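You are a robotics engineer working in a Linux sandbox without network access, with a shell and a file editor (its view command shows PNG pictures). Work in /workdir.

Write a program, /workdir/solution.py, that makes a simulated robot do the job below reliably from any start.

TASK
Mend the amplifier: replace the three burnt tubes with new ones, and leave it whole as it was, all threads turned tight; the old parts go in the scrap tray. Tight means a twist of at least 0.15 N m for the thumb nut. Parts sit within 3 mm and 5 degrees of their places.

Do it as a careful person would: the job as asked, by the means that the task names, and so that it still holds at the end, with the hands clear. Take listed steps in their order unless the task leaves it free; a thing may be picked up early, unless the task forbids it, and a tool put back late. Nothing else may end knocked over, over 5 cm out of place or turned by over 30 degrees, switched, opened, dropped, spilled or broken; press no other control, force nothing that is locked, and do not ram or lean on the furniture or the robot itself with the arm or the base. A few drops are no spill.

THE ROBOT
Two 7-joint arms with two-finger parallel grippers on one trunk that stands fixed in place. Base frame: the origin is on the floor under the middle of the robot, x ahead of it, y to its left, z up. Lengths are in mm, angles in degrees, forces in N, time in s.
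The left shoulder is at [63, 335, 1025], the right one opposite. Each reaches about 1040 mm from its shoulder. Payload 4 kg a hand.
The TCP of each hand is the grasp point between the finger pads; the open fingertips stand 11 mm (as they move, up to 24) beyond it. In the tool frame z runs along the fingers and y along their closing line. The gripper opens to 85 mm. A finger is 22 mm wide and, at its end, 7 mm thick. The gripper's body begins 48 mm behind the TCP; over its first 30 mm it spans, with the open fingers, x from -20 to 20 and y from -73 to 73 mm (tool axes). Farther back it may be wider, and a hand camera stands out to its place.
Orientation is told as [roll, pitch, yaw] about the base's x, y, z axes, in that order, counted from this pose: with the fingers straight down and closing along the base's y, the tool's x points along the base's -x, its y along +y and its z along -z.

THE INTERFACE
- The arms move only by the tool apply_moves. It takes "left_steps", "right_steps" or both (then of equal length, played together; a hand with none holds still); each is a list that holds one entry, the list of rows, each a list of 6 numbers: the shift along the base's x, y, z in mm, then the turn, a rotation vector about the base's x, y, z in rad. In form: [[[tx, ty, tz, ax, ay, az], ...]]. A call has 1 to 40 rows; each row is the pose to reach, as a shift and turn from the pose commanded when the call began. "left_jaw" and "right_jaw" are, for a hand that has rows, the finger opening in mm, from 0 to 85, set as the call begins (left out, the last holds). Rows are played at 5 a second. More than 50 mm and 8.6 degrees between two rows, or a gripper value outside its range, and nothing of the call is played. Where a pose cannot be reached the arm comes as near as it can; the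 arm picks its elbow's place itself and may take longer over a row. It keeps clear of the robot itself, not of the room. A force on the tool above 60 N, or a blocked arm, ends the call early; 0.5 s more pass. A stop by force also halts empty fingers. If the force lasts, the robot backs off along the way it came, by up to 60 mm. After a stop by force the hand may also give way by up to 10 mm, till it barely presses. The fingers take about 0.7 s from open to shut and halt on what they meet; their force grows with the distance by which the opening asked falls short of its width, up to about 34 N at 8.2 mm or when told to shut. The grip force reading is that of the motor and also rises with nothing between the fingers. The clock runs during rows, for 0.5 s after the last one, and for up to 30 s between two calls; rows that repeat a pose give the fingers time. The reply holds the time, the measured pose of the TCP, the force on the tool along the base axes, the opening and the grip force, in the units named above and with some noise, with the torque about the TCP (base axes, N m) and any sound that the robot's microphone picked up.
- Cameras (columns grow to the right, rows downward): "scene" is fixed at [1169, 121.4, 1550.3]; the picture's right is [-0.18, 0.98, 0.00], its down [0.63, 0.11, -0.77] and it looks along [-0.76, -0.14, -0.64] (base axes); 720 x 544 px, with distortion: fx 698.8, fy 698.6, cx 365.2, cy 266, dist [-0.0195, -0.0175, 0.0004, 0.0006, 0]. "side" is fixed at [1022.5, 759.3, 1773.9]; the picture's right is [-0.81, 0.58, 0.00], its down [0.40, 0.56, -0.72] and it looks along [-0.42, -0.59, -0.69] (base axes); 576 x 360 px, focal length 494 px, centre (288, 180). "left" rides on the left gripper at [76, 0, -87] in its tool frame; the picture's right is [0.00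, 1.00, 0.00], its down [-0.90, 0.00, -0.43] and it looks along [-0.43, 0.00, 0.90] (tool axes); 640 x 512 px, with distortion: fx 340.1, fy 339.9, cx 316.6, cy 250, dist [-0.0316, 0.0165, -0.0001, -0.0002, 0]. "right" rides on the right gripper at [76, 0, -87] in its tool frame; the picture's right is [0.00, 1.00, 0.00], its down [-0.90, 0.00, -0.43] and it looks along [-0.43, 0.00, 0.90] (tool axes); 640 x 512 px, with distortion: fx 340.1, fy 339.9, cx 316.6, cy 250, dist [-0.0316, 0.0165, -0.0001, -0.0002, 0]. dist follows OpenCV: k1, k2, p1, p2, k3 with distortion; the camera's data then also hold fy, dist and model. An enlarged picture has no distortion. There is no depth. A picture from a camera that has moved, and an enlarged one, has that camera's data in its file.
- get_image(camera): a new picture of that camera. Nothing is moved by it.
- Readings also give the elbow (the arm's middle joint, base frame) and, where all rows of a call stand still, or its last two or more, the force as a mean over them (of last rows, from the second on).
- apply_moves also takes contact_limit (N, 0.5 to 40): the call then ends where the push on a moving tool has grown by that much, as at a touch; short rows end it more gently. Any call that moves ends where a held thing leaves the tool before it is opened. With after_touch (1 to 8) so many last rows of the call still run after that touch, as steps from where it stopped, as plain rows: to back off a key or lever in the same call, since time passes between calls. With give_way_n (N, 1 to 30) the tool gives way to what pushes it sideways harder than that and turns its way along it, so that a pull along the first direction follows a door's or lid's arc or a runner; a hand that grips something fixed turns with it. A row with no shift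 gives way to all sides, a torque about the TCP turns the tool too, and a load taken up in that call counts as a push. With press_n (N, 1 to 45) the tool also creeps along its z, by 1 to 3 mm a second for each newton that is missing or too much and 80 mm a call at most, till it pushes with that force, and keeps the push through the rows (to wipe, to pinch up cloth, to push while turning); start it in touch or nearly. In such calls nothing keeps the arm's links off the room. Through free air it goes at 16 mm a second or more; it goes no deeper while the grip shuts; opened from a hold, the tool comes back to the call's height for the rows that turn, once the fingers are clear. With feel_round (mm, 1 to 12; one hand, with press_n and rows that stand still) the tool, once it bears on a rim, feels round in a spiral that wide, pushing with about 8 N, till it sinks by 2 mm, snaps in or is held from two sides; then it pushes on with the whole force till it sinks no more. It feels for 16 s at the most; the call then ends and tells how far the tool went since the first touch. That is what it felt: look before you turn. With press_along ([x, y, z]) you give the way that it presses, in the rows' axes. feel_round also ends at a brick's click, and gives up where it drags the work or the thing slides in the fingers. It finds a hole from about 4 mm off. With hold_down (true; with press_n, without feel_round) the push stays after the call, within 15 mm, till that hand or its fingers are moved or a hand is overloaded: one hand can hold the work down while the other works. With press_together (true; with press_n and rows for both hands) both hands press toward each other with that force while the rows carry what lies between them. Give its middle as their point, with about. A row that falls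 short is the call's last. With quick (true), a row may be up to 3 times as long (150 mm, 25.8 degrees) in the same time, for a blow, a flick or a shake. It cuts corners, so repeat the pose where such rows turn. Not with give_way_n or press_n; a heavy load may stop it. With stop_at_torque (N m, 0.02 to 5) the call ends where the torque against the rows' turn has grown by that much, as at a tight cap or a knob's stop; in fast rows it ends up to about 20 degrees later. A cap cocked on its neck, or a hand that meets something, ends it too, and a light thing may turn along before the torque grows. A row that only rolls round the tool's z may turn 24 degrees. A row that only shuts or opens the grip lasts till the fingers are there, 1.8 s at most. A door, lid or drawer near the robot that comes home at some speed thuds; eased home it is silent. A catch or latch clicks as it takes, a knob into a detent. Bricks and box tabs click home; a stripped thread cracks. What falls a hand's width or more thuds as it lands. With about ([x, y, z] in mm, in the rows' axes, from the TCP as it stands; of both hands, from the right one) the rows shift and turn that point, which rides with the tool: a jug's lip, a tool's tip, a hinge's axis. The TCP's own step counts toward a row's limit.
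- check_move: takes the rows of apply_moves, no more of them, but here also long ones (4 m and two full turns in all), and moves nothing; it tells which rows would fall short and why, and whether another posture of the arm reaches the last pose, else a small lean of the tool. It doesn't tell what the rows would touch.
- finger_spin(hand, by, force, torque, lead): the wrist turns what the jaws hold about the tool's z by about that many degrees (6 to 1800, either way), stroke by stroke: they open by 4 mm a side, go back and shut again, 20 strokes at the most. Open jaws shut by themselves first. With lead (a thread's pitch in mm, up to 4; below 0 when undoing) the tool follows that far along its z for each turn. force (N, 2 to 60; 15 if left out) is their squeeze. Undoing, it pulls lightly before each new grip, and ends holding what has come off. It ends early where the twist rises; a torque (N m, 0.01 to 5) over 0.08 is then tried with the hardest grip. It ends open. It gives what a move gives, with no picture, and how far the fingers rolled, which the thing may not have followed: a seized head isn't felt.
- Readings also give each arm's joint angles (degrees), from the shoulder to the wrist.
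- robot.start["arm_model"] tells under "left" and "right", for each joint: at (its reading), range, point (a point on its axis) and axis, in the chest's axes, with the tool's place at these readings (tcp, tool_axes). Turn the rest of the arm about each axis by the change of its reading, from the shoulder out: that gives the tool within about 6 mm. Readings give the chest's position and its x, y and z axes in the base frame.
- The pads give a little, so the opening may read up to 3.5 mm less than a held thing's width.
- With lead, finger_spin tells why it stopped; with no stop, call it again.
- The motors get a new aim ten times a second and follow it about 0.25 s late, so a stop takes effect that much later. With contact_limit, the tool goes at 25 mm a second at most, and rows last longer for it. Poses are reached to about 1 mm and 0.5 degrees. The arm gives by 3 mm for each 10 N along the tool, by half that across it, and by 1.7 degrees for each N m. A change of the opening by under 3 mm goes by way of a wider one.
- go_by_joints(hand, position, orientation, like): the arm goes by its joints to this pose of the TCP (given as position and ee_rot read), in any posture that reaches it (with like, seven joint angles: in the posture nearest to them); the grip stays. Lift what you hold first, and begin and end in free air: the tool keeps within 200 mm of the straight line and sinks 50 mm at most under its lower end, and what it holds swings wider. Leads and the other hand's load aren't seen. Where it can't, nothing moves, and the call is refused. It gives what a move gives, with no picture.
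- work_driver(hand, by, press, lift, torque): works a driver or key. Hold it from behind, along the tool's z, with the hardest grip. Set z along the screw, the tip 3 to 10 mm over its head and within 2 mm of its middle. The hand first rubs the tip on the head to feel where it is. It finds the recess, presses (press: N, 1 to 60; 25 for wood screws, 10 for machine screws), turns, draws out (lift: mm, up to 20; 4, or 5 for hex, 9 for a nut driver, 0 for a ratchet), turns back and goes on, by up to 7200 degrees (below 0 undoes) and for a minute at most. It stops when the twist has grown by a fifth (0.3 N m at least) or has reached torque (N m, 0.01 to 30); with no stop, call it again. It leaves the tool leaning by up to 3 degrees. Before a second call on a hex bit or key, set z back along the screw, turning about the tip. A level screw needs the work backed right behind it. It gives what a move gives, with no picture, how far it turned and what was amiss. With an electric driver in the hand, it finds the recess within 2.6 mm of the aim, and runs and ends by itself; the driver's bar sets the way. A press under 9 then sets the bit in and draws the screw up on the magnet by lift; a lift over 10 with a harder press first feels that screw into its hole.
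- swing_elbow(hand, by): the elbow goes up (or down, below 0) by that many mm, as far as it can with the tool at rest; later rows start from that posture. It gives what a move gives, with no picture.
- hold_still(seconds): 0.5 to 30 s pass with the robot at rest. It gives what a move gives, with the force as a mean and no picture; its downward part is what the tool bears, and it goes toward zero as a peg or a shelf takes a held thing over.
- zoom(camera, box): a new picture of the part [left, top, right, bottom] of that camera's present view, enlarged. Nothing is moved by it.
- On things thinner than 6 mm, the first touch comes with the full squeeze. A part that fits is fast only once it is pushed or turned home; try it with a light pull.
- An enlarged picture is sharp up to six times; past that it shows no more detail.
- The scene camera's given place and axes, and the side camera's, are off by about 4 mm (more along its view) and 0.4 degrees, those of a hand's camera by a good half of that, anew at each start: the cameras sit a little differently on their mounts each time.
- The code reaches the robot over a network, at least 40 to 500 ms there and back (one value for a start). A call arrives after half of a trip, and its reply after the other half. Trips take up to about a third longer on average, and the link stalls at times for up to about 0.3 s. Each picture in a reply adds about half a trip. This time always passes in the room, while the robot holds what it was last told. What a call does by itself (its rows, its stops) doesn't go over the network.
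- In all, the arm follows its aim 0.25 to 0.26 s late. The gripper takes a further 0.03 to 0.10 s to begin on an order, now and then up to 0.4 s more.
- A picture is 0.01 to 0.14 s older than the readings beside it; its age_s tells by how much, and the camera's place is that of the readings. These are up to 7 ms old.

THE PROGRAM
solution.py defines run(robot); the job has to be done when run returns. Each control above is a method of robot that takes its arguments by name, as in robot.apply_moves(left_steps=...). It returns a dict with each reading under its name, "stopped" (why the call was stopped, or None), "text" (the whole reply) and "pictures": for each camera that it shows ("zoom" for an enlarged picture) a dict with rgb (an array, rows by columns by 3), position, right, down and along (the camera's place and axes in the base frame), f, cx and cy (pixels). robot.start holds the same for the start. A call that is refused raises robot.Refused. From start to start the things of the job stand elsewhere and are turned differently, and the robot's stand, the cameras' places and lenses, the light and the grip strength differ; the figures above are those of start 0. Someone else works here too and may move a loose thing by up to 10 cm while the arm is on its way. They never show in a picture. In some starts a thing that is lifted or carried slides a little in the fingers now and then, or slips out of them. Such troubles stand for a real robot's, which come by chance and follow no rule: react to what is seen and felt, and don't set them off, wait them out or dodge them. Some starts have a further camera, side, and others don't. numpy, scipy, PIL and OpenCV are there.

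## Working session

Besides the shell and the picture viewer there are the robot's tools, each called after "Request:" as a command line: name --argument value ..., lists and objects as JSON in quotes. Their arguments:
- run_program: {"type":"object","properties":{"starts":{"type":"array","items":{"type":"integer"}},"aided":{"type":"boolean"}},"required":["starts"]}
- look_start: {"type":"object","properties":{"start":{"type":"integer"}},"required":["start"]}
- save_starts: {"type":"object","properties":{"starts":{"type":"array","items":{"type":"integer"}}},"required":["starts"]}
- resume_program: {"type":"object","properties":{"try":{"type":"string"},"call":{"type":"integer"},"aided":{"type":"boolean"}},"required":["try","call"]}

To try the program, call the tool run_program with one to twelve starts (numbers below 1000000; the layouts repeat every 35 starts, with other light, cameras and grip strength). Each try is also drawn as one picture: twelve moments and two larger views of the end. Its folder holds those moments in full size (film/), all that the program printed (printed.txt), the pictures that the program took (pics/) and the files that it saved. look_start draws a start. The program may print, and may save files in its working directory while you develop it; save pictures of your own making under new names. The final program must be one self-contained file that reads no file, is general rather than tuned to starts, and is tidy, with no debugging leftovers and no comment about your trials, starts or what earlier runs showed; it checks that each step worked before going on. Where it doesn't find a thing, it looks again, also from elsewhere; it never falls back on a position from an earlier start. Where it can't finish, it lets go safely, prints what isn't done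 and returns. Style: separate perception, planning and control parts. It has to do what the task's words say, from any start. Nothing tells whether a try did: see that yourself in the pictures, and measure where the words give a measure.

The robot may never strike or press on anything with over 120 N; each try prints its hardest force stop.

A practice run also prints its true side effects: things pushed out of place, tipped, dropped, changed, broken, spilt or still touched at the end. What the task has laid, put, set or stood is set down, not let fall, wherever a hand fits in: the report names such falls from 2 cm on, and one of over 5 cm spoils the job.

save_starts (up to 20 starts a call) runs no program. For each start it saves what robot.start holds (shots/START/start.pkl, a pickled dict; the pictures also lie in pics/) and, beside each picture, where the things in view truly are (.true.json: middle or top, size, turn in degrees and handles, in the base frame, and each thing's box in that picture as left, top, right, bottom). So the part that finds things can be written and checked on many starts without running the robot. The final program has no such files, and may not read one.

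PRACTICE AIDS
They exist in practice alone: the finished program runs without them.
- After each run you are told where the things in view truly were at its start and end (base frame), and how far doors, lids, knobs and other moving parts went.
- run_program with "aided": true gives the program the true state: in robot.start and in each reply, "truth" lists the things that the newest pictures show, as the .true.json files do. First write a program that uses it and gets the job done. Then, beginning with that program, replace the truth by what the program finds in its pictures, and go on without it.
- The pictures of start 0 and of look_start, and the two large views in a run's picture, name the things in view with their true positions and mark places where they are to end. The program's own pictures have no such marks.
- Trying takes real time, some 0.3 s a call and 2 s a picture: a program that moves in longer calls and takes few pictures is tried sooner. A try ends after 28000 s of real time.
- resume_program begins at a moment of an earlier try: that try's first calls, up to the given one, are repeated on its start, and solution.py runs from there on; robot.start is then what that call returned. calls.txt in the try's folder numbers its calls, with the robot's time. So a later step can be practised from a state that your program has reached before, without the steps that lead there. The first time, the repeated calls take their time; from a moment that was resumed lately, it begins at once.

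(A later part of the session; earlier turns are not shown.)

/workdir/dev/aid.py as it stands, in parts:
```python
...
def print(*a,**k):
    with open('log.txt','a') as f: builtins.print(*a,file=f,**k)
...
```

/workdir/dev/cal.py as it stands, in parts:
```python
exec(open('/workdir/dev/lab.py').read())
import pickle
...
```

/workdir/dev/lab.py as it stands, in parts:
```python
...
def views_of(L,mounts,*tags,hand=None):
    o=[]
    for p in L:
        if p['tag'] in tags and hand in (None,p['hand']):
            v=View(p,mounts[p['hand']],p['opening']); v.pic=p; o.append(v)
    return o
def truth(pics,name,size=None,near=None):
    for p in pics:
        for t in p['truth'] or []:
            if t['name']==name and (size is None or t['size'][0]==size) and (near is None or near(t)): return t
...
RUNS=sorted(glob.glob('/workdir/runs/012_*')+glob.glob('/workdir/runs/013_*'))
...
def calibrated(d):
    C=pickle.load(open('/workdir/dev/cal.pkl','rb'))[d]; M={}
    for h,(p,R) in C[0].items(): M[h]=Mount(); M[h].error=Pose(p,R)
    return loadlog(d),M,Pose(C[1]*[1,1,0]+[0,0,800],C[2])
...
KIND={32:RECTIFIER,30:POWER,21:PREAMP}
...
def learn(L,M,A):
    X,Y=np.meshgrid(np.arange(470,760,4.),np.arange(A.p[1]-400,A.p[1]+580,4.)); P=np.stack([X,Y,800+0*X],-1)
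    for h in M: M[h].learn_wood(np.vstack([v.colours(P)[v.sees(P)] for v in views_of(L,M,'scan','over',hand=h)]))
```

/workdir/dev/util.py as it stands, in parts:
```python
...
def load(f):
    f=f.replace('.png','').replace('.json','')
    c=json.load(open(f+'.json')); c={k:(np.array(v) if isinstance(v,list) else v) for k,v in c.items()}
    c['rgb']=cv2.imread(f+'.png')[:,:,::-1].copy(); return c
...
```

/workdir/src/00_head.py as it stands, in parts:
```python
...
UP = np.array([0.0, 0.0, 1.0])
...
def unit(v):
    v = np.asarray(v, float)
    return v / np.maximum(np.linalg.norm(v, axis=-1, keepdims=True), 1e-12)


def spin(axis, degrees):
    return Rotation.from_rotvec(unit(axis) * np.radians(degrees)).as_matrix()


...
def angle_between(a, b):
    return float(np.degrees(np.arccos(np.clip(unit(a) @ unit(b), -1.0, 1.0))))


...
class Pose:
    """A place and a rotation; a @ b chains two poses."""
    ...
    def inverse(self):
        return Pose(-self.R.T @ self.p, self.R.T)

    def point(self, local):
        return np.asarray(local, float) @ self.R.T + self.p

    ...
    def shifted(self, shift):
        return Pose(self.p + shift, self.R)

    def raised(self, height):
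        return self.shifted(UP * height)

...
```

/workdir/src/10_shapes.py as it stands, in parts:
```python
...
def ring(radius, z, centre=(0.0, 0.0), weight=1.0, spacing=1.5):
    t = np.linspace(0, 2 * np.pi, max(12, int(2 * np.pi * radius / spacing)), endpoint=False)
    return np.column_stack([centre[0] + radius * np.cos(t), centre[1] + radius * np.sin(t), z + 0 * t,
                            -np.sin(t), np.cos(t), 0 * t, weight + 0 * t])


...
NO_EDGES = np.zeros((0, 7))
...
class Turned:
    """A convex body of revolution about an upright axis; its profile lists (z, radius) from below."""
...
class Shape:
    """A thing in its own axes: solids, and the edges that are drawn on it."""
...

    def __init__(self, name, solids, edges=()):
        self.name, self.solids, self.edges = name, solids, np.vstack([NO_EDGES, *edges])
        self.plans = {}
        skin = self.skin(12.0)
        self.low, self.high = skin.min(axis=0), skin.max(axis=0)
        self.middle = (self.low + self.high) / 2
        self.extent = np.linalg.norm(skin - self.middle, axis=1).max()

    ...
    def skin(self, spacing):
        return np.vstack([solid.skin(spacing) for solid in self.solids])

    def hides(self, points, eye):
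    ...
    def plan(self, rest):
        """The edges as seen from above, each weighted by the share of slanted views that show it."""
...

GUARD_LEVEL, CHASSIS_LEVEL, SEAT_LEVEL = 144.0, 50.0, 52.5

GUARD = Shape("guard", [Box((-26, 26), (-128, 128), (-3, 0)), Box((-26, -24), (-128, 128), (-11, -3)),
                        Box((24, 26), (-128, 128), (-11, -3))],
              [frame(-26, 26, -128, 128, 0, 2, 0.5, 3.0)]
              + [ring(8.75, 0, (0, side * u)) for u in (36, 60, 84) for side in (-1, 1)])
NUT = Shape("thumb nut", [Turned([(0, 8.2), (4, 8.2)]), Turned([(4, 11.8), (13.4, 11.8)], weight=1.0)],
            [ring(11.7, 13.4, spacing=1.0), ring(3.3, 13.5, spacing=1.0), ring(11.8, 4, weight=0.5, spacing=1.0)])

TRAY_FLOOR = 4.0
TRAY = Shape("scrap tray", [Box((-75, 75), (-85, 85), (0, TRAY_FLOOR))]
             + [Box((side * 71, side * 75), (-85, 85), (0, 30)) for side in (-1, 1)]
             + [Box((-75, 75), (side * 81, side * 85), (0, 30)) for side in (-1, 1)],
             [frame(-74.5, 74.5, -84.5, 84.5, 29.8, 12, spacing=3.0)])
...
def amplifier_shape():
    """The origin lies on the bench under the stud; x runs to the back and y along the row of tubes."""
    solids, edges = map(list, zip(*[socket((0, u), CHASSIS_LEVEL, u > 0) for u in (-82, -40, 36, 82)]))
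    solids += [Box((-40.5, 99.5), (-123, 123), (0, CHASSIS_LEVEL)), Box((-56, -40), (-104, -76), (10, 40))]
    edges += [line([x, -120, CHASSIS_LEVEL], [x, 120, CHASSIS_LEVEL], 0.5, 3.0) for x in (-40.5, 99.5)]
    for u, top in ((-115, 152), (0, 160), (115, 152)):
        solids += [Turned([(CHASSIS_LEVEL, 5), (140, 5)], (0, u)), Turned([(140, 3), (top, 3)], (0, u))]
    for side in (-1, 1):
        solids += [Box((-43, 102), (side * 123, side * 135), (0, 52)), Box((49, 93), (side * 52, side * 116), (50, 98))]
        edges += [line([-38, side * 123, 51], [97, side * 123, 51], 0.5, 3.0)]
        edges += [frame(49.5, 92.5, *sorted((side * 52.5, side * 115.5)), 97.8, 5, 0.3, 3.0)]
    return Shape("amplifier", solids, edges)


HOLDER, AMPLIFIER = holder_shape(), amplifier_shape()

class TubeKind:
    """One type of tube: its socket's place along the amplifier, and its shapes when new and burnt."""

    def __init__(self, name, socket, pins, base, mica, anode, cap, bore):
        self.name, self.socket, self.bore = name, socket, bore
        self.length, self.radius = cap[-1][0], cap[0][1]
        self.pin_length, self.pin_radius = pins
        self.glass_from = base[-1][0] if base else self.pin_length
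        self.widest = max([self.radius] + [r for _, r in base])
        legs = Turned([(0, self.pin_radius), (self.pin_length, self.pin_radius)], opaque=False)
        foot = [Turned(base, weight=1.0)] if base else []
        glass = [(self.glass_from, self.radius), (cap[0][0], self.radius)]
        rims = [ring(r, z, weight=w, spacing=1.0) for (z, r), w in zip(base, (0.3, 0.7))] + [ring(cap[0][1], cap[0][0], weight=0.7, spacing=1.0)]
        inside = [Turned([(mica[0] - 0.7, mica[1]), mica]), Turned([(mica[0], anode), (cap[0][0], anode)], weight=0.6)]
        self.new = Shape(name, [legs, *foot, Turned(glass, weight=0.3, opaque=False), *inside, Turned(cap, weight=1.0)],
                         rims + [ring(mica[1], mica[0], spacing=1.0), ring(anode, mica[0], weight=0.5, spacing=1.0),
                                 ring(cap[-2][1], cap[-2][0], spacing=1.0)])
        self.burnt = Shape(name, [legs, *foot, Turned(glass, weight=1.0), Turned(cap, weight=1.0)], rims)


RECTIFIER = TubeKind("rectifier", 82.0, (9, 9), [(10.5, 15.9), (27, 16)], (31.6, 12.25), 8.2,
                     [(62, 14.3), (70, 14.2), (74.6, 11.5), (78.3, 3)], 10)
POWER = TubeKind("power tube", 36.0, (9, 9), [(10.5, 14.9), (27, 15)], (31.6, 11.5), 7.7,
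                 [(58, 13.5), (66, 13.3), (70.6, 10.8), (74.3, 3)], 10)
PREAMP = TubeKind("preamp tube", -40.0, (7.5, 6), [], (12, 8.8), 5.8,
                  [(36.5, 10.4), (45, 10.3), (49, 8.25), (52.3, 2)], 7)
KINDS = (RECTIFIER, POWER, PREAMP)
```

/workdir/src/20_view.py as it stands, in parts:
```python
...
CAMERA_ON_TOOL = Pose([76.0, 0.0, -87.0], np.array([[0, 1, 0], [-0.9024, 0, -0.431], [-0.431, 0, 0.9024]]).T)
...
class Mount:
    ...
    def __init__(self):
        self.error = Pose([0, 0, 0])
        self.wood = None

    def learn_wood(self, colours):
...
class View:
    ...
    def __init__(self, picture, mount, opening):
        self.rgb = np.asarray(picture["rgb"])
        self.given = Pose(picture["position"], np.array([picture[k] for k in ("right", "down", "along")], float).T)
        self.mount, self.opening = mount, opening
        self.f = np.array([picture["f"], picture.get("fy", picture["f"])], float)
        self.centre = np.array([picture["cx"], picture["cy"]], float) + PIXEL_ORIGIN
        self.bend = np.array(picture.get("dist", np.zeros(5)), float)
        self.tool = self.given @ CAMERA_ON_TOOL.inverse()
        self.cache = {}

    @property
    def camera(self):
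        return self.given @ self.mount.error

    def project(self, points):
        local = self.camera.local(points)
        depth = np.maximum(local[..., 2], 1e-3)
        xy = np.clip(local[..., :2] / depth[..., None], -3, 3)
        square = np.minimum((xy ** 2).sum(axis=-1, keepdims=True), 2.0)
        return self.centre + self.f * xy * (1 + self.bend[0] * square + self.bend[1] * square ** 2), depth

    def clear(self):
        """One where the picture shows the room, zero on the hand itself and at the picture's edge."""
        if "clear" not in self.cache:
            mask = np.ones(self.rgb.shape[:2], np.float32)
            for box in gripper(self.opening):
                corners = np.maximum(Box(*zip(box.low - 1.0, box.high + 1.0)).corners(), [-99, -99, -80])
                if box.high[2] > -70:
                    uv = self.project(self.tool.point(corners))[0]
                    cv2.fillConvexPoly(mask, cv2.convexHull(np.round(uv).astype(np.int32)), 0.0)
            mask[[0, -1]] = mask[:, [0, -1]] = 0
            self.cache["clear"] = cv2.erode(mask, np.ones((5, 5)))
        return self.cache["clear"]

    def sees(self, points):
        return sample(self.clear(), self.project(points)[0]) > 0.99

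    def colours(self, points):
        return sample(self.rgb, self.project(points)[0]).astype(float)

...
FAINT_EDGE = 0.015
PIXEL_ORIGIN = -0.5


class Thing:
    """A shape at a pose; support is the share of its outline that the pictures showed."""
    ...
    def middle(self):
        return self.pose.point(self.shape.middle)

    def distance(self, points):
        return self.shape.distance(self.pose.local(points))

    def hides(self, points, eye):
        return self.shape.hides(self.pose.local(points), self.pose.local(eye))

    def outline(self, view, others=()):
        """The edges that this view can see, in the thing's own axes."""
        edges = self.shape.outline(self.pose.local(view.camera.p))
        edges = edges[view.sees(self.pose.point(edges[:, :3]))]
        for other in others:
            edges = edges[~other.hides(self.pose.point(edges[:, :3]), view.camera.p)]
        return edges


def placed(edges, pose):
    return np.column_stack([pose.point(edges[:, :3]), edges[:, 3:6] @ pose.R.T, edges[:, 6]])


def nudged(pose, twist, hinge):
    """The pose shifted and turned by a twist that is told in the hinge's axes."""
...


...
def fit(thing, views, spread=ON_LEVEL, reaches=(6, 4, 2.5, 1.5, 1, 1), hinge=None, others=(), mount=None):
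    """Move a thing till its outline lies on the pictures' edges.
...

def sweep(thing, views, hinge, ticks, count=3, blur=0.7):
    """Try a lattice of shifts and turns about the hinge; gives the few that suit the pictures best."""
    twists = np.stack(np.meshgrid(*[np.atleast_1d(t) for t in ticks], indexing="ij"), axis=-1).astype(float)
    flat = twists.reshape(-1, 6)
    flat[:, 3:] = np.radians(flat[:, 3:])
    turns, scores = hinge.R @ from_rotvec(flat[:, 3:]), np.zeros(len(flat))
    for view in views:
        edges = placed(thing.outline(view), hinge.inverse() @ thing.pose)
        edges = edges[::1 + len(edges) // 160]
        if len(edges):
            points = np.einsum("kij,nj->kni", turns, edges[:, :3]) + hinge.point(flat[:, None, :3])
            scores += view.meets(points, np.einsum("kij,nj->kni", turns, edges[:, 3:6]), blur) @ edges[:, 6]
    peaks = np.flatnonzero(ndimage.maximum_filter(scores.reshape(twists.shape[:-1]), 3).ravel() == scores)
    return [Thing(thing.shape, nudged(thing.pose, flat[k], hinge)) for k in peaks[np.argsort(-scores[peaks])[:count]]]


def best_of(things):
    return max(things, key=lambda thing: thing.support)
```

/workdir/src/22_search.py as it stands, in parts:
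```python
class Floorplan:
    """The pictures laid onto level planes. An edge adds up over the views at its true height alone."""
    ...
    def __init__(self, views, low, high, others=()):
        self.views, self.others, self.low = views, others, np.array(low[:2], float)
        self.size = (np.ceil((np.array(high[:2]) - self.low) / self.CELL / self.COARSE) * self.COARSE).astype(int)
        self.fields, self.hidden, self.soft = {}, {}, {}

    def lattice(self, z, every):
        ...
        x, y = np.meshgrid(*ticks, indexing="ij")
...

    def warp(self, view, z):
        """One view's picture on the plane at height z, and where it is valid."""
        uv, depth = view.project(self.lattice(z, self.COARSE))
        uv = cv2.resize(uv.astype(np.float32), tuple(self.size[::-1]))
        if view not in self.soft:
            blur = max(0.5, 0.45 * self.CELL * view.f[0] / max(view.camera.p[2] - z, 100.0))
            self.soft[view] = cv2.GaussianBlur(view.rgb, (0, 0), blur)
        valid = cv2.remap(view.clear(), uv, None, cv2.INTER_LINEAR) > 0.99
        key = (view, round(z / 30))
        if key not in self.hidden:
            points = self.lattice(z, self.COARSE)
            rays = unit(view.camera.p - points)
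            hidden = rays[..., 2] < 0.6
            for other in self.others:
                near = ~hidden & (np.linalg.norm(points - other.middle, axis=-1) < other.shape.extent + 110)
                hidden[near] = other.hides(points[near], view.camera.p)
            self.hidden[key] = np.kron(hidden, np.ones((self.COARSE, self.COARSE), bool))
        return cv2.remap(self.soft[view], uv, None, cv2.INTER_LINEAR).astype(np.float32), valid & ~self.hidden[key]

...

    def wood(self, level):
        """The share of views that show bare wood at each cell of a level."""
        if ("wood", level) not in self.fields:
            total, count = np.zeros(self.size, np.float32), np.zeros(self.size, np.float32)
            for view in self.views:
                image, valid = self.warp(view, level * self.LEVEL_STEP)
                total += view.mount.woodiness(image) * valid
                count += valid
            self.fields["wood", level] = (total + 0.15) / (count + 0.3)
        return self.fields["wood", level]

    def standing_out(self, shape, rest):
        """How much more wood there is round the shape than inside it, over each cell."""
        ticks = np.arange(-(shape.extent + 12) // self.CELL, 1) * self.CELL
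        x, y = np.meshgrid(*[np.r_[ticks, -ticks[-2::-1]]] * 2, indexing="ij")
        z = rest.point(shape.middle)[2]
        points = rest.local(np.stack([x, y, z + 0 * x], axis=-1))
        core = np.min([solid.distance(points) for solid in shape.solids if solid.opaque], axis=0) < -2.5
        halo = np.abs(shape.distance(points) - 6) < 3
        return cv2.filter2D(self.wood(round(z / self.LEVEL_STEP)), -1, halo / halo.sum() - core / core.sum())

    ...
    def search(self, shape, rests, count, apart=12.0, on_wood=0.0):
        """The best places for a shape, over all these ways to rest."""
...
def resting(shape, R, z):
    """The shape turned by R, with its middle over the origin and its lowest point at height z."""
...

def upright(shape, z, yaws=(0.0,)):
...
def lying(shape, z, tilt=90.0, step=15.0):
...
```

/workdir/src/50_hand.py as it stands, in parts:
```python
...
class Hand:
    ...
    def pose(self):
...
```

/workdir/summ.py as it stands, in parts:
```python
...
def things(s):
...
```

```bash
cd /workdir && cut -c1-260 runs/013_start25/log.txt | grep -v "^tube\|^pulled\|^\[(" | head -90; cut -c1-330 runs/014_start4/log.txt | head -30; cat dev/c6.py
```

```text
 right [534.  -17.8 970.2] [   0.     0.1 -146.8] F [ 0.4 -0.8  0.8] T [-0.03, -0.01, 0.02] op 45.4 q [ 25.  40. -18.  65.  11.  77.  -8.]
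['fingers rolled: -910.0', 'strokes: 6'] 265.8
 right [534.  -18.4 972.9] [-0.7  0.2 42.6] F [ 0.1 -1.   0. ] T [0.02, 0.01, 0.0] op 36.7 q [ 12.  47. -50.  64.  35.  84. 167.]
['fingers rolled: -710.0', 'strokes: 5'] 332.9
 right [533.9 -18.7 975.6] [-0.7 -0.1 32.5] F [-0.1 -0.3  0. ] T [0.01, 0.01, 0.0] op 36.2 q [ 13.  46. -46.  64.  32.  83. 159.]
['fingers rolled: -540.0', 'strokes: 4', 'stopped: it has come off its thread and is still held'] 382.9
 right [534.  -17.9 981.7] [-0.4  0.  32.5] F [-1.  -1.1  0.7] T [-0.02, 0.0, -0.04] op 23.0 q [ 13.  45. -46.  62.  31.  84. 159.]
stopped in row 2 (right hand): the force on the tool changed by as much as was asked; the commanded pose now lies on the row's line, as far along as the tool got
nut down right [ 559.  -238.   831.3] [  0.2   0.2 178.2] F [-0.4 -0.1  1.3] T [0.02, 0.01, -0.01] op 23.0 q [ -6.  43. -27.  90.  24.  52. -32.]
guard right [533.6 -20.1 948.4] [ -0.2  15.  -86.9] F [0.1 0.2 0. ] T [-0.1, -0.04, 0.03] op 51.8 q [ -2.  47. -57.  76.  28.  65.  42.]
stopped in row 2 (right hand): the force on the tool changed by as much as was asked; the commanded pose now lies on the row's line, as far along as the tool got
guard down right [605.  -16.8 911.6] [  0.1  14.8 -86.8] F [ 0.4  0.1 -1.4] T [0.01, 0.01, -0.01] op 51.8 q [  1.  56. -53.  63.  32.  69.  48.]
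None
comfort 45.90332302972777
stopped in row 4 (right hand): the force on the tool changed by as much as was asked; the commanded pose now lies on the row's line, as far along as the tool got
laid right [ 596.5 -339.4  855.2] [  0.   43.3 -91.9] F [0.8 0.5 0.7] T [0.0, -0.01, -0.02] op 29.0 q [-37.  56. -27.  77. -21.  65. 118.]
[ 0.2  1.7 -1.7]
None
comfort 44.77777336977232
stopped in row 4 (right hand): the force on the tool changed by as much as was asked; the commanded pose now lies on the row's line, as far along as the tool got
laid right [ 514.  -334.2  850.9] [  0.1  43.2 -91.7] F [-0.3  0.1 -0.2] T [-0.02, 0.03, -0.01] op 27.0 q [-45.  50. -32.  95. -20.  56. 122.]
[-2.4  0.8 -3.7]
None
comfort 45.75196665404289
stopped in row 4 (right hand): the force on the tool changed by as much as was asked; the commanded pose now lies on the row's line, as far along as the tool got
laid right [ 557.  -315.3  839.9] [  0.3  38.1 -91.7] F [0.1 0.4 1.4] T [0.01, 0.0, 0.03] op 20.7 q [-38.  51. -30.  90. -17.  54. 115.]
[-0.1  0.4 -5.2]
grasp left [580.7 156.3 872. ] [  0.1 -12.1 -86.9] F [-0.3  0.4 -0.4] T [-0.01, 0.01, 0.0] op 26.8 q [  -7.   44.  -34.   84.   14.   54. -119.]
in hand 30 (array([-0.1,  1.1,  1.2]), 1)
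off 0 3 stop [ 0.5  3.3 10.3] [0.2 0.1 0.3]
off 0 2 stop [-0.9 -0.2 -0.3] [-1.6 -1.6  0.3]
push 4 True [] [-0.9 -0.2 -0.3] [-3.  -1.6 -0.1]
push 8 True [] [-0.9 -0.1 -0.3] [-4.2 -1.6  2.6]
push 12 True [] [-0.9 -0.1 -0.3] [-3.7 -1.7  0.2]
in (array([-0.2, -0.9,  0.2]), 0)
 pull -0.3 [-3.1 -3.  -1.1]
 pull -0.3 [-2.  -2.1 -3.4]
done (array([-0.2, -0.9,  0.2]), 0)
grasp left [522.8 285.3 875.3] [  0.2 -12.1 -87.3] F [0.3 0.  0.2] T [-0.01, 0.0, 0.03] op 28.8 q [ -24.   36.  -32.   98.    8.   49. -101.]
in hand 32 (array([ 0.1, -0.9, -0.8]), 0)
off 0 3.5 stop [-0.4  4.6 10.6] [ 0.6 -0.6 -0.5]
['the left tool went since the first touch: [0.1, -3.9, -10.5]', 'heard: snap', 'stopped in row 2 (left hand): it sank and bears again, or is held from two sides; the commanded pose is now the measured one'] 748.7 [-0.4  0.3  0.1] [ 0.7 -0.5  1. ]
push 4 True [] [-0.4  0.2  0.1] [ 0.1  0.  -0.6]
push 8 True [] [-0.4  0.2  0.1] [-2.1  1.5 -0.2]
push 12 True [] [-0.4  0.2  0.1] [-0.6 -0.2  0.9]
in (array([ 0.1, -0.9,  0.2]), 0)
 pull 0.2 [-0.1  0.4 -2.4]
done (array([ 0.1, -0.9,  0.2]), 0)
grasp left [694.4 294.  849.6] [ -0.1 -12.2 -87.1] F [-0.1 -0.2  0.5] T [-0.02, -0.04, 0.01] op 20.2 q [-14.  57. -28.  57.  12.  68. -99.]
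in hand 21 (array([-0., -0.,  0.]), 0)
off 0 3 stop [-0.1  0.9  3.3] [-0.5 -4.2  0.1]
push 4 True ['heard: snap'] [-0.4  0.4 -0.4] [-1.1 -3.8 -1.5]
push 8 True [] [-0.4  0.5 -0.4] [-0.3 -5.3 -0.7]
push 12 True [] [-0.4  0.3 -0.4] [-1.9 -3.5 -0.4]
in (array([-0., -0.,  0.]), 0)
 pull -0.4 [-0.1 -5.5 -1.8]
done (array([-0., -0.,  0.]), 0)
{'name': 'tube guard', 'centre': [605.0, -15.0, 894.0], 'size': [256.0, 52.0, 11.0], 'yaw': -87.0, 'tilt': 0, 'foot_top_z': [889.0, 900.0]}
None
guard right [605.2 -19.9 902.1] [  0.7  15.1 -86.6] F [6.3 1.1 0. ] T [-0.04, 0.02, -0.18] op 51.8 q [  8.  50. -31.  66.  11.  62.  60.]
over [  0.2   3.  166. ] 0.0950959319648561 0
stopped in row 6 (right hand): the force on the tool changed by as much as was asked; the commanded pose now lies on the row's line, as far along as the tool got [-0.1 -0.8 17.5] [-0.2 -0.3  0.6]
['the right tool went since the first touch: [0.7, -2.9, -19.0]', 'stopped in row 2 (right hand): it sank and bears again, or is held from two sides; the commanded pose is now the measured one'] [ 0.  -2.9 -1.6] [-0.5  0.1 -0.2]
back [ -0.1  -1.  138. ] 0.0950959319648561 0
stopped in row 1 (right hand): the force on the tool changed by as much as was asked; the commanded pose now lies on the row's line, as far along as the tool got
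nut right [ 559.5 -233.   828.3] [  0.2   0.  178.5] F [0.6 2.  8. ] T [0.09, 0.02, 0.0] op 14.1 q [  8.  41.  -6.  91.   5.  49. -17.]
over [  1.1   1.9 181. ] 90
stopped in row 9 (right hand): the force on the tool changed by as much as was asked; the commanded pose now lies on the row's line, as far along as the tool got [ 0.   0.1 14.3] [-0.3  0.1 -1.6]
['fingers rolled: 170.0', 'strokes: 2', 'stopped: the grip shut on nothing'] 963.8
 right [533.  -19.6 983.9] [   0.    0. -137.] F [-0.5  0.1  0.9] T [-0.03, 0.01, 0.0] op 0.0 q [ 26.  39. -15.  64.  10.  79.   4.]
[ -9.3 -24.6 151. ] 148.0 0
variant 0 4 0
 right [563.4 -88.9 968.8] [   0.4   -0.1 -145.3] F [ 0.2  0.3 -0.5] T [-0.04, 0.03, 0.01] op 45.2 q [ 11.  40. -29.  67.  19.  77.  -4.]
['fingers rolled: -900.0', 'strokes: 6'] 105.0
 right [563.5 -88.5 971.5] [-0.3 -0.5 34.2] F [-0.1  0.6  0. ] T [-0.01, 0.01, 0.0] op 36.2 q [  2.  46. -53.  67.  36.  82. 165.]
un [  0.   0. 153.] 100.0 0
['fingers rolled: -720.0', 'strokes: 5'] 173.8
 right [563.5 -88.5 973.1] [ 0.2 -0.6 34.4] F [0.3 0.3 0.7] T [-0.01, -0.01, -0.01] op 34.9 q [  3.  45. -49.  67.  33.  81. 167.]
un [  0.   0. 156.] 106.0 0
['fingers rolled: -540.0', 'strokes: 4', 'stopped: it has come off its thread and is still held'] 223.9
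 right [563.8 -88.3 979.1] [ 0.3 -0.4 34.3] F [-0.6 -0.5 -1.1] T [0.03, 0.0, 0.01] op 22.8 q [  3.  45. -48.  66.  32.  82. 168.]
un [  0.   0. 162.] -74.0 0
held [ -0.1  -1.  181. ] -74.0 0
over [ -0.1  -1.  176. ] 107.0 4
stopped in row 9 (right hand): the force on the tool changed by as much as was asked; the commanded pose now lies on the row's line, as far along as the tool got [ 0.4 -0.2 13.1] [ 1.4  0.1 -0.2]
on [  1.   -0.1 165. ] 107.0 4
['fingers rolled: 910.0', 'strokes: 6'] 306.4
 right [565.3 -88.2 981.3] [ 2.   3.2 25.5] F [-0.4 -0.3 -0.3] T [0.01, 0.01, 0.03] op 34.9 q [  40.   42.   34.   62.  -23.   86. -165.]
spin [  0.   0. 155.] -82.0 0
['fingers rolled: 475.0', 'strokes: 4', 'stopped: the grip shut on nothing'] 361.5
 right [565.8 -87.9 985.1] [  3.3  -2.9 128.6] F [ 0.  -0.8  0.9] T [0.03, 0.01, 0.02] op 0.1 q [ 29.  40.  10.  60.  -8.  85. -72.]
spin [  0.   0. 154.] 146.0 0
gripped right [565.8 -87.9 985.1] [  3.3  -2.9 128.6] F [ 0.3 -0.9  0.3] T [0.01, -0.01, 0.01] op 0.1 q [ 29.  40.  10.  60.  -8.  85. -72.]
[]
twist right [565.5 -87.8 985.2] [  3.1  -2.9 113.7] F [ 0.6 -0.6  0.5] T [0.05, 0.0, -0.02] op 0.1 q [ 30.  40.  13.  61. -11.  84. -84.]
tw [  0.   0. 154.] 146.0 0
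[]
twist right [565.7 -88.2 985.1] [ 3.2 -2.7 98.6] F [ 0.1 -0.2 -0.3] T [-0.03, 0.04, 0.0] op 0.1 q [ 31.  39.  16.  62. -13.  83. -98.]
tw [  0.   0. 154.] 146.0 0
[]
twist right [565.4 -88.2 985.3] [ 3.2 -2.8 83.5] F [-0.5  1.1  0.9] T [0.0, 0.03, 0.03] op 0.1 q [  33.   38.   19.   64.  -16.   81. -111.]
def run(robot):
    rd=dict(robot.start); L=Hand(robot,'left',rd); R=Hand(robot,'right',rd)
    PL,PR=Pose([350,450,1150],tool_axes(50)),Pose([380,-420,1130],tool_axes(-50))
    try:
        L.glide(L.pose.at_height(1170)); goto(L,PL)
        R.glide(R.pose.at_height(1170));goto(R,cam_pose([400,-100,1230],20,10)); snap(R,'over')
        t=latest('thumb nut');A=Pose(np.r_[t['centre'][:2],800],yawed(latest('tube guard')['yaw']+90));ay=A.yaw
        V={(605,-45):(0,0,0),(541,1):(1.5,0,0),(564,-88):(0,4,0),(544,-146):(0,8,0),(534,-18):(3,0,0),(529,-16):(0,0,1)}
        off,tilt,rel=min(V.items(),key=lambda kv:np.hypot(*(np.array(kv[0])-A.p[:2])))[1];print('variant',off,tilt,rel)
        P=Pose(A.point([0,0,170]),tool_axes(ay-150))
        R.set_jaw(45);travel(R,P.raised(40),1010);R.glide(P);R.settle(P);show(R)
        def nut(tag):
            snap(R,tag,[250,250,390,362]);t=latest('thumb nut');print(tag,A.local(t['centre']),t['yaw'],t['tilt'])
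        for i in range(6):
            r=R.call('finger_spin',hand='right',by=-1800,force=20,lead=-1.0);print(txt(r),r['time_s']);show(R);nut('un')
            if r['stopped'] and 'come off' in r['stopped']: break
            if r['stopped']:
                R.set_jaw(0);print('pull',R.glide(R.pose.raised(8),speed=10,contact_limit=4),R.force());show(R);nut('pull')
                if R.force()[2]>-2: break
        R.glide(R.pose.raised(20),speed=40);nut('held')
        Q=Pose(A.point([0,0,144]).tolist(),np.eye(3));P2=Pose(Q.p+[off,0,0],spin([0,1,0],tilt))@Q.inverse()@P
        R.glide(P2.raised(24));R.settle(P2.raised(24));nut('over')
        print(R.glide(P2,speed=10,contact_limit=3),R.pose.p-P2.p,R.force());nut('on')
        if R.pose.p[2]-P2.p[2]>13.5:
            r=R.play([np.zeros(6)]*2,press_n=6,feel_round=4,press_along=[0,0,-1]);print(txt(r),R.pose.p-P2.p,R.force());nut('felt')
        if rel: R.set_jaw(35);nut('released')
        for i in range(6):
            r=R.call('finger_spin',hand='right',by=1800,force=20,lead=1.0,torque=0.25);print(txt(r),r['time_s']);show(R);nut('spin')
            if r['stopped']: break
        R.set_jaw(0);R.force();show(R,'gripped')
        for k in range(3):
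            r=R.play([[0,0,0,0,0,-np.radians(a)] for a in np.arange(1,11)*1.5],stop_at_torque=0.3);print(txt(r));R.force();show(R,'twist');nut('tw')
            if r['stopped']: break
        R.set_jaw(45);R.glide(R.pose.raised(80));snap(R,'end')
    except Exception as e:
        import traceback;print(traceback.format_exc())
    finally: dump()
```

```bash
cd /workdir && python - <<'E'
s=open('src/10_shapes.py').read()
i=s.index('class TubeKind')
s=s[:i]+'''class TubeKind:
    """One type of tube, new and burnt. Heights count from the tips of the pins; pairs are (z, radius)."""

    def __init__(self, name, pins, base, mica, anode, cap):
        self.name, self.length, self.radius = name, cap[-1][0], cap[0][1]
        glass = [(base[-1][0] if base else pins[0], self.radius), cap[0]]
        common = [Turned([(0, pins[1]), pins], opaque=False), Turned(cap, weight=1.0)]
        common += [Turned(base, weight=1.0)] if base else []
        rims = [(base[0], 0.3), (base[1], 0.7)] if base else [(glass[0], 0.5)]
        rims += [(cap[0], 0.7)]
        inside = [Turned([(mica[0] - 0.7, mica[1]), mica]), Turned([(mica[0], anode), (cap[0][0], anode)], weight=0.6)]
        self.new = self._shape("new", common + inside + [Turned(glass, weight=0.3, opaque=False)],
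                               rims + [(mica, 1.0), ((mica[0] + 0.6, anode), 0.5), (cap[-2], 1.0)])
        self.burnt = self._shape("burnt", common + [Turned(glass, weight=1.0)], rims + [(cap[-2], 0.3)])

    def _shape(self, state, solids, rims):
        shape = Shape(f"{state} {self.name}", solids, [ring(r, z, weight=w, spacing=1.0) for (z, r), w in rims], True)
        shape.kind = self
        return shape


RECTIFIER = TubeKind("rectifier tube", (9.0, 9.0), [(10.5, 15.9), (26.8, 16.0)], (31.6, 12.25), 8.2,
                     [(62.0, 14.3), (70.0, 14.2), (74.7, 11.5), (78.3, 3.0)])
POWER = TubeKind("power tube", (9.0, 9.0), [(10.5, 14.9), (26.5, 15.0)], (31.5, 11.5), 7.7,
                 [(58.1, 13.5), (66.0, 13.3), (70.8, 10.8), (74.3, 3.0)])
PREAMP, SOUND_PREAMP = (TubeKind(name, (8.2, 6.0), [], (12.0, 8.8), 5.8, [(37.0, 10.4), (45.0, 10.3), (49.5, 8.2), (52.3, 2.0)])
                        for name in ("preamp tube", "second preamp tube"))
KINDS = (RECTIFIER, POWER, PREAMP)
'''
s=s.replace('''    def __init__(self, name, solids, edges=()):
        self.name, self.solids, self.edges = name, solids, np.vstack([NO_EDGES, *edges])
        self.plans = {}
''','''    def __init__(self, name, solids, edges, round_about_z=False):
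        self.name, self.solids, self.edges, self.round = name, solids, np.vstack(edges), round_about_z
        self.kind, self.plans, self.skins = None, {}, {}
''')
s=s.replace('''        return np.vstack([solid.skin(spacing) for solid in self.solids])
''','''        if spacing not in self.skins:
            self.skins[spacing] = np.vstack([solid.skin(spacing) for solid in self.solids])
        return self.skins[spacing]
''')
s=s.replace("ring(11.8, 4, weight=0.5, spacing=1.0)])","ring(11.8, 4, weight=0.5, spacing=1.0)], True)")
s=s.replace("Turned([(140, 3), (top, 3)], (0, u))]","Turned([(140, 3), (top - 1, 3), (top, 2)], (0, u), 1.0)]")
s=s.replace("GUARD_LEVEL, CHASSIS_LEVEL, SEAT_LEVEL = 144.0, 50.0, 52.5","CHASSIS_LEVEL, SEAT_LEVEL, TRANSFORMER_LEVEL, GUARD_LEVEL = 50.0, 52.5, 97.5, 144.0\nPREAMP_SOCKETS, POWER_SOCKET, RECTIFIER_SOCKET = (-82.0, -40.0), 36.0, 82.0")
s=s.replace("for u in (-82, -40, 36, 82)]","for u in (*PREAMP_SOCKETS, POWER_SOCKET, RECTIFIER_SOCKET)]")
open('src/10_shapes.py','w').write(s)

s=open('src/20_view.py').read()
s=s.replace('''        self.error = Pose([0, 0, 0])
        self.wood = None
''','''        self.error, self.bias, self.wood = Pose([0, 0, 0]), np.zeros(3), None
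''').replace("return self.given @ self.mount.error","return self.given.shifted(self.mount.bias) @ self.mount.error")
s=s.replace("        self.tool = self.given @ CAMERA_ON_TOOL.inverse()\n","")
s=s.replace('''    def project(self''','''    @property
    def tool(self):
        return self.given.shifted(self.mount.bias) @ CAMERA_ON_TOOL.inverse()

    def project(self''')
s=s.replace("float) + PIXEL_ORIGIN","float) - 0.5").replace("PIXEL_ORIGIN = -0.5\n","")
s=s.replace('''    def distance(self, points):
        return self.shape.distance(self.pose.local(points))
''','''    @property
    def tilt(self):
        return angle_between(self.pose.axis, UP)

    def skin(self, spacing=8.0):
        return self.pose.point(self.shape.skin(spacing))

    def distance(self, points, limit=15.0):
        """Distance of points from the surface, as far as the limit."""
        local = self.pose.local(points)
        near = np.all((local > self.shape.low - limit) & (local < self.shape.high + limit), axis=-1)
        distances = np.full(near.shape, limit)
        if near.any():
            distances[near] = np.minimum(self.shape.distance(local[near]), limit)
        return distances

    def overlaps(self, other):
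        """Whether the two cannot both be where they are believed to be."""
        core = self.pose.point(self.shape.middle + 0.6 * (self.shape.skin(8.0) - self.shape.middle))
        return np.mean(other.distance(core) < 0) > 0.12
''')
s=s.replace('''        for other in others:
            edges = edges[~other.hides(self.pose.point(edges[:, :3]), view.camera.p)]
        return edges
''','''        return edges[~hidden(self.pose.point(edges[:, :3]), view.camera.p, others)]


def hidden(points, eye, things):
    """Which of the points lie behind one of the things, seen from the eye."""
    behind = np.zeros(len(points), bool)
    rays = unit(eye - points)
    for thing in things:
        offset = thing.middle - points
        nearest = np.clip((offset * rays).sum(axis=1), 0, Shape.SIGHT_STEPS[-1])
        near = ~behind & (np.linalg.norm(offset - rays * nearest[:, None], axis=1) < thing.shape.extent)
        if near.any():
            behind[near] = thing.shape.hides(thing.pose.local(points[near]), thing.pose.local(eye))
    return behind
''').replace('''    def hides(self, points, eye):
        return self.shape.hides(self.pose.local(points), self.pose.local(eye))

''','')
s=s.replace("def sweep(thing, views, hinge, ticks, count=3, blur=0.7):","def sweep(thing, views, hinge, ticks, others=(), count=4, blur=0.7):").replace("placed(thing.outline(view), hinge","placed(thing.outline(view, others), hinge")
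s=s.replace("    return max(things, key=lambda thing: thing.support)","    return max(things, key=lambda thing: thing.support, default=None)")
open('src/20_view.py','w').write(s)

s=open('src/22_search.py').read()
s=s.replace('''            rays = unit(view.camera.p - points)
            hidden = rays[..., 2] < 0.6
            for other in self.others:
                near = ~hidden & (np.linalg.norm(points - other.middle, axis=-1) < other.shape.extent + 110)
                hidden[near] = other.hides(points[near], view.camera.p)
            self.hidden[key] = np.kron(hidden, np.ones((self.COARSE, self.COARSE), bool))
''','''            shown = (unit(view.camera.p - points)[..., 2] > 0.6) & view.sees(points)
            shown[shown] = ~hidden(points[shown], view.camera.p, self.others)
            self.shown[key] = np.kron(shown, np.ones((self.COARSE, self.COARSE), bool))
''').replace("valid & ~self.hidden[key]","valid & self.shown[key]").replace("key not in self.hidden","key not in self.shown").replace("self.fields, self.hidden, self.soft","self.fields, self.shown, self.soft")
s=s.replace('''    def wood(self, level):
        """The share of views that show bare wood at each cell of a level."""''','''    def wood(self, level):
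        """For each cell of a level, how many views show bare wood there, and what share of them."""''').replace("= (total + 0.15) / (count + 0.3)","= total, (total + 0.15) / (count + 0.3)").replace("self.wood(round(z / self.LEVEL_STEP)), -1","self.wood(round(z / self.LEVEL_STEP))[1], -1")
s=s.replace("uv, depth = view.project(self.lattice(z, self.COARSE))","uv = view.project(self.lattice(z, self.COARSE))[0]")
open('src/22_search.py','w').write(s)
E
cat > src/24_find.py <<'E'


def half_turned(thing):
    return Thing(thing.shape, nudged(thing.pose, np.r_[0, 0, 0, 0, 0, np.pi], Pose(thing.middle)))


def refine(thing, views, others=()):
    """Fit a thing that rests on something, in the few views that show it best."""
    views = [view for view in views if view.sees(thing.pose.point(thing.shape.skin(12.0))).mean() > 0.3]
    if thing.shape.round:
        views = [view for view in views if not hidden(thing.middle[None], view.camera.p, others)[0]]
    views = sorted(views, key=lambda view: np.linalg.norm(view.camera.p - thing.middle) / view.f[0])[:4]
    if not 5 < thing.tilt < 175:
        return fit(thing, views, (6, 6, 0.5, 0, 0, 6), (4, 2.5, 1.5, 1, 0.8), others=others)
    return fit(thing, views, (6, 6, 3, 5, 5, 10), (4, 3, 2, 1.5, 1, 0.8), others=others)


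def find(shape, plan, views, levels, others, thorough=False):
    """Where a shape may be, best first: a coarse search on the plan, then a fit in the views."""
    if shape.kind:
        tilts = (92, 106, 76) if thorough else (92,)
        searches = [(sum((upright(shape, z) for z in levels), []), 0.0)]
        searches += [(sum((lying(shape, z, tilt) for z in levels[:None if thorough and tilt == 92 else 1]), []), 0.4) for tilt in tilts]
    elif shape.round:
        searches = [([resting(shape, spin([0, 1, 0], tilt), z) for z in levels for tilt in (0, 180)], 0.0)]
    else:
        yaws = np.arange(-90, 90, 3.0) if shape is GUARD or shape is TRAY else np.arange(-180, 180, 3.0)
        searches = [(sum((upright(shape, z, yaws) for z in levels), []), 0.0)]
    found = []
    for rests, on_wood in searches:
        guesses = plan.search(shape, rests, 30 if shape.round else 2, 12.0 if shape.round else 40.0, on_wood)
        guesses = [guess for guess in guesses if not any(guess.overlaps(other) for other in others)][:12]
        for guess in guesses:
            found.append(best_of(refine(way, views, others) for way in [guess] + [half_turned(guess)] * bool(on_wood)))
            if found[-1].support > PLAIN_TO_SEE and identify(found[-1], views, others).shape is shape:
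                return [found[-1]]
    found = sorted(found, key=lambda thing: -thing.support)
    return [thing for i, thing in enumerate(found[:6]) if thing.support > WORTH_A_LOOK
            and not any(thing.overlaps(better) for better in found[:i]) and identify(thing, views, others).shape is shape]


def identify(tube, views, others):
    """The power and the rectifier tube look alike: gives the one that fits better at this place."""
    if tube.shape.kind not in (POWER, RECTIFIER):
        return tube
    kind = POWER if tube.shape.kind is RECTIFIER else RECTIFIER
    rival = kind.new if tube.shape is tube.shape.kind.new else kind.burnt
    starts = [0.0] if tube.tilt < 5 else [0.0, tube.shape.kind.length - kind.length]
    return best_of([tube] + [refine(Thing(rival, tube.pose @ Pose([0, 0, z])), views, others) for z in starts])


def find_in_hand(load, view, others):
    """A held thing can only slide and turn between the pads."""
    hinge = Pose(view.tool.point([0, 0, 13]), view.tool.R)
    shifts = np.arange(-9, 9.1, 1.5)
    guesses = [load] + sweep(load, [view], hinge, [shifts, 0, shifts, 0, np.arange(-24, 24.1, 3), 0], others)
    fits = [fit(guess, [view], (3, 0.4, 3, 0.6, 6, 0.6 * (not load.shape.round)), (2, 1.3, 0.9, 0.6, 0.5), hinge, others)
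            for guess in guesses]
    return fits[0] if fits[0].support > 0.9 * best_of(fits).support else best_of(fits)


def cap_brightness(tube, views, others):
    """How bright the top of a tube is. A burnt tube's is white, a sound one's mirrors the dark room."""
    length = tube.shape.kind.length
    points = tube.pose.point(np.vstack([ring(r, length - 1.0, spacing=1.0)[:, :3] for r in (2, 4, 6)]))
    values = [view.colours(points[view.sees(points) & ~hidden(points, view.camera.p, others)]).mean(axis=-1) for view in views]
    return float(np.median(np.concatenate(values))) if sum(map(len, values)) > 10 else np.nan


WORTH_A_LOOK, LIKELY, PLAIN_TO_SEE = 0.14, 0.28, 0.38


class Relief:
    """How high the other things on the bench may be, and where the bench is bare."""

    CLUTTER, UNSEEN = 36.0, 150.0

    def __init__(self, plan, level):
        self.low, self.cell, self.level = plan.low, plan.CELL, level
        self.points = plan.lattice(level, 1)
        first = round(level / plan.LEVEL_STEP)
        self.heights = np.full(plan.size, self.CLUTTER)
        for step in (7, 4, 2, 0):
            self.heights[ndimage.binary_opening(plan.wood(first + step)[0] > 0.8, iterations=2)] = step * plan.LEVEL_STEP
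        self.heights = ndimage.median_filter(self.heights, 3)
        self.bare = ndimage.binary_closing(plan.wood(first)[1] > 0.6, iterations=2)

    def erase(self, thing):
        """A known thing needs no place in the relief."""
        near = np.linalg.norm(self.points - thing.middle, axis=-1) < thing.shape.extent + 40
        under = np.min([thing.distance(self.points[near] + UP * z) for z in (2, 14, 28)], axis=0) < 7
        self.heights[near] = np.where(under, 0.0, self.heights[near])

    def top(self, points):
        cells = np.round((points[:, :2] - self.low) / self.cell).astype(int)
        inside = np.clip(cells, 0, np.array(self.heights.shape) - 1)
        heights = np.where(cells[:, 0] > inside[:, 0], self.UNSEEN, self.heights[tuple(inside.T)])
        return self.level + heights


class Scene:
    """What is known of the bench: the things of the job by their shapes, and the relief of the rest."""

    def __init__(self):
        self.things, self.relief, self.level = {}, None, None

    def __getitem__(self, shape):
        return self.things[shape]

    def __contains__(self, shape):
        return shape in self.things

    def put(self, thing):
        self.things[thing.shape] = thing
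        return thing

    def drop(self, shape):
        self.things.pop(shape, None)

    def without(self, *shapes):
        return [thing for shape, thing in self.things.items() if shape not in shapes]

    def riders(self, base):
        """The things that stand on or in the amplifier or the tray."""
        if base not in (AMPLIFIER, TRAY) or base not in self:
            return []
        return [thing for thing in self.without(AMPLIFIER, TRAY, HOLDER) if self.is_on(thing, base)]

    def is_on(self, thing, base):
        place = self[base].pose.local(thing.middle)
        return bool(np.all(place[:2] > base.low[:2] + 4) and np.all(place[:2] < base.high[:2] - 4)
                    and (base is TRAY or place[2] > CHASSIS_LEVEL))

    def move(self, thing):
        """Note a thing's new pose; what rides on it goes along."""
        for rider in self.riders(thing.shape):
            self.put(Thing(rider.shape, thing.pose @ self[thing.shape].pose.inverse() @ rider.pose, rider.support))
        return self.put(thing)

    def levels_near(self, point, radius):
        """The heights at which something may rest near this point; the bench comes first."""
        tops = {HOLDER: [14.0], TRAY: [TRAY_FLOOR], AMPLIFIER: [CHASSIS_LEVEL, TRANSFORMER_LEVEL], GUARD: [0.0]}
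        return [self.level] + [self[shape].pose.p[2] + z for shape in tops if shape in self for z in tops[shape]
                               if np.linalg.norm((self[shape].middle - point)[:2]) < radius + shape.extent]
E
cat > /tmp/a.py <<'E'
exec(open('/workdir/dev/lab.py').read())
import sys
for d in RUNS[int(sys.argv[1])::2]:
    L,M,A=calibrated(d); t0=time.time(); learn(L,M,A)
    S=Scene(); S.level=800; S.put(Thing(AMPLIFIER,A)); S.put(Thing(GUARD,A.raised(144)))
    V=views_of(L,M,'scan'); Z=views_of(L,M,'scanz')
    F=Floorplan(V,(420,A.p[1]-160),(870,A.p[1]+580),S.without())
    h=S.put(find(HOLDER,F,V,[800],S.without())[0]); o=f'{d[-8:]} holder {h.support:.2f} '
    for size,K in KIND.items():
        t=truth(L,'tube',size,lambda t:t['centre'][2]<870)
        c=find(K.new,F,Z,[800,814],S.without())
        if c and c[0].support>LIKELY: S.put(c[0])
        o+=f"| {size}{'L' if t['tilt']>10 else ''}: "+' '.join(f"{x.support:.2f}({np.linalg.norm(x.middle-t['centre']):.0f})" for x in c)
    print(o,round(time.time()-t0),flush=True)
E
export OMP_NUM_THREADS=1; (python /tmp/a.py 0 > /tmp/o0 & python /tmp/a.py 1 > /tmp/o1; wait); cat /tmp/o0 /tmp/o1
```

```text
2_start0 holder 0.78 | 32: 0.58(1)| 30: 0.64(1)| 21L: 0.27(3) 0.18(222) 0.17(83) 0.16(217) 0.15(194) 0.14(511) 20
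_start13 holder 0.75 | 32: 0.55(0)| 30: 0.43(1)| 21L: 0.36(1) 0.30(200) 0.16(186) 16
_start21 holder 0.76 | 32: 0.60(2)| 30: 0.62(2)| 21: 0.50(1) 14
_start31 holder 0.73 | 32L: 0.46(1)| 30: 0.61(1)| 21: 0.54(1) 21
_start34 holder 0.78 | 32L: 0.41(1)| 30L: 0.51(1)| 21: 0.51(0) 25
2_start6 holder 0.73 | 32: 0.57(1)| 30: 0.50(1)| 21L: 0.40(1) 18
3_start1 holder 0.73 | 32: 0.60(1)| 30: 0.54(1)| 21: 0.55(1) 14
_start22 holder 0.66 | 32: 0.51(0)| 30: 0.44(1)| 21: 0.45(1) 13
_start26 holder 0.74 | 32: 0.54(2)| 30: 0.62(1)| 21: 0.46(1) 15
3_start4 holder 0.60 | 32: 0.45(1)| 30: 0.55(1)| 21: 0.35(331) 0.30(0) 0.20(134) 0.17(324) 0.15(275) 21
_start11 holder 0.72 | 32L: 0.14(393) 0.14(285)| 30: 0.55(1)| 21: 0.47(1) 23
2_start2 holder 0.72 | 32: 0.55(1)| 30: 0.59(1)| 21: 0.49(1) 12
_start28 holder 0.74 | 32: 0.43(1)| 30L: 0.28(1) 0.21(435)| 21: 0.43(1) 25
_start33 holder 0.65 | 32: 0.57(1)| 30: 0.59(1)| 21: 0.49(1) 14
2_start5 holder 0.64 | 32: 0.55(0)| 30: 0.60(0)| 21: 0.40(1) 14
2_start8 holder 0.80 | 32: 0.49(1)| 30: 0.59(1)| 21: 0.48(1) 14
_start17 holder 0.63 | 32: 0.57(1)| 30: 0.52(0)| 21: 0.50(1) 14
_start25 holder 0.62 | 32: 0.56(1)| 30: 0.49(1)| 21: 0.37(1) 0.17(184) 0.16(52) 0.15(164) 21
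_start29 holder 0.74 | 32: 0.58(1)| 30: 0.57(0)| 21: 0.48(1) 15
3_start7 holder 0.75 | 32: 0.61(1)| 30: 0.54(1)| 21: 0.43(1) 14
```

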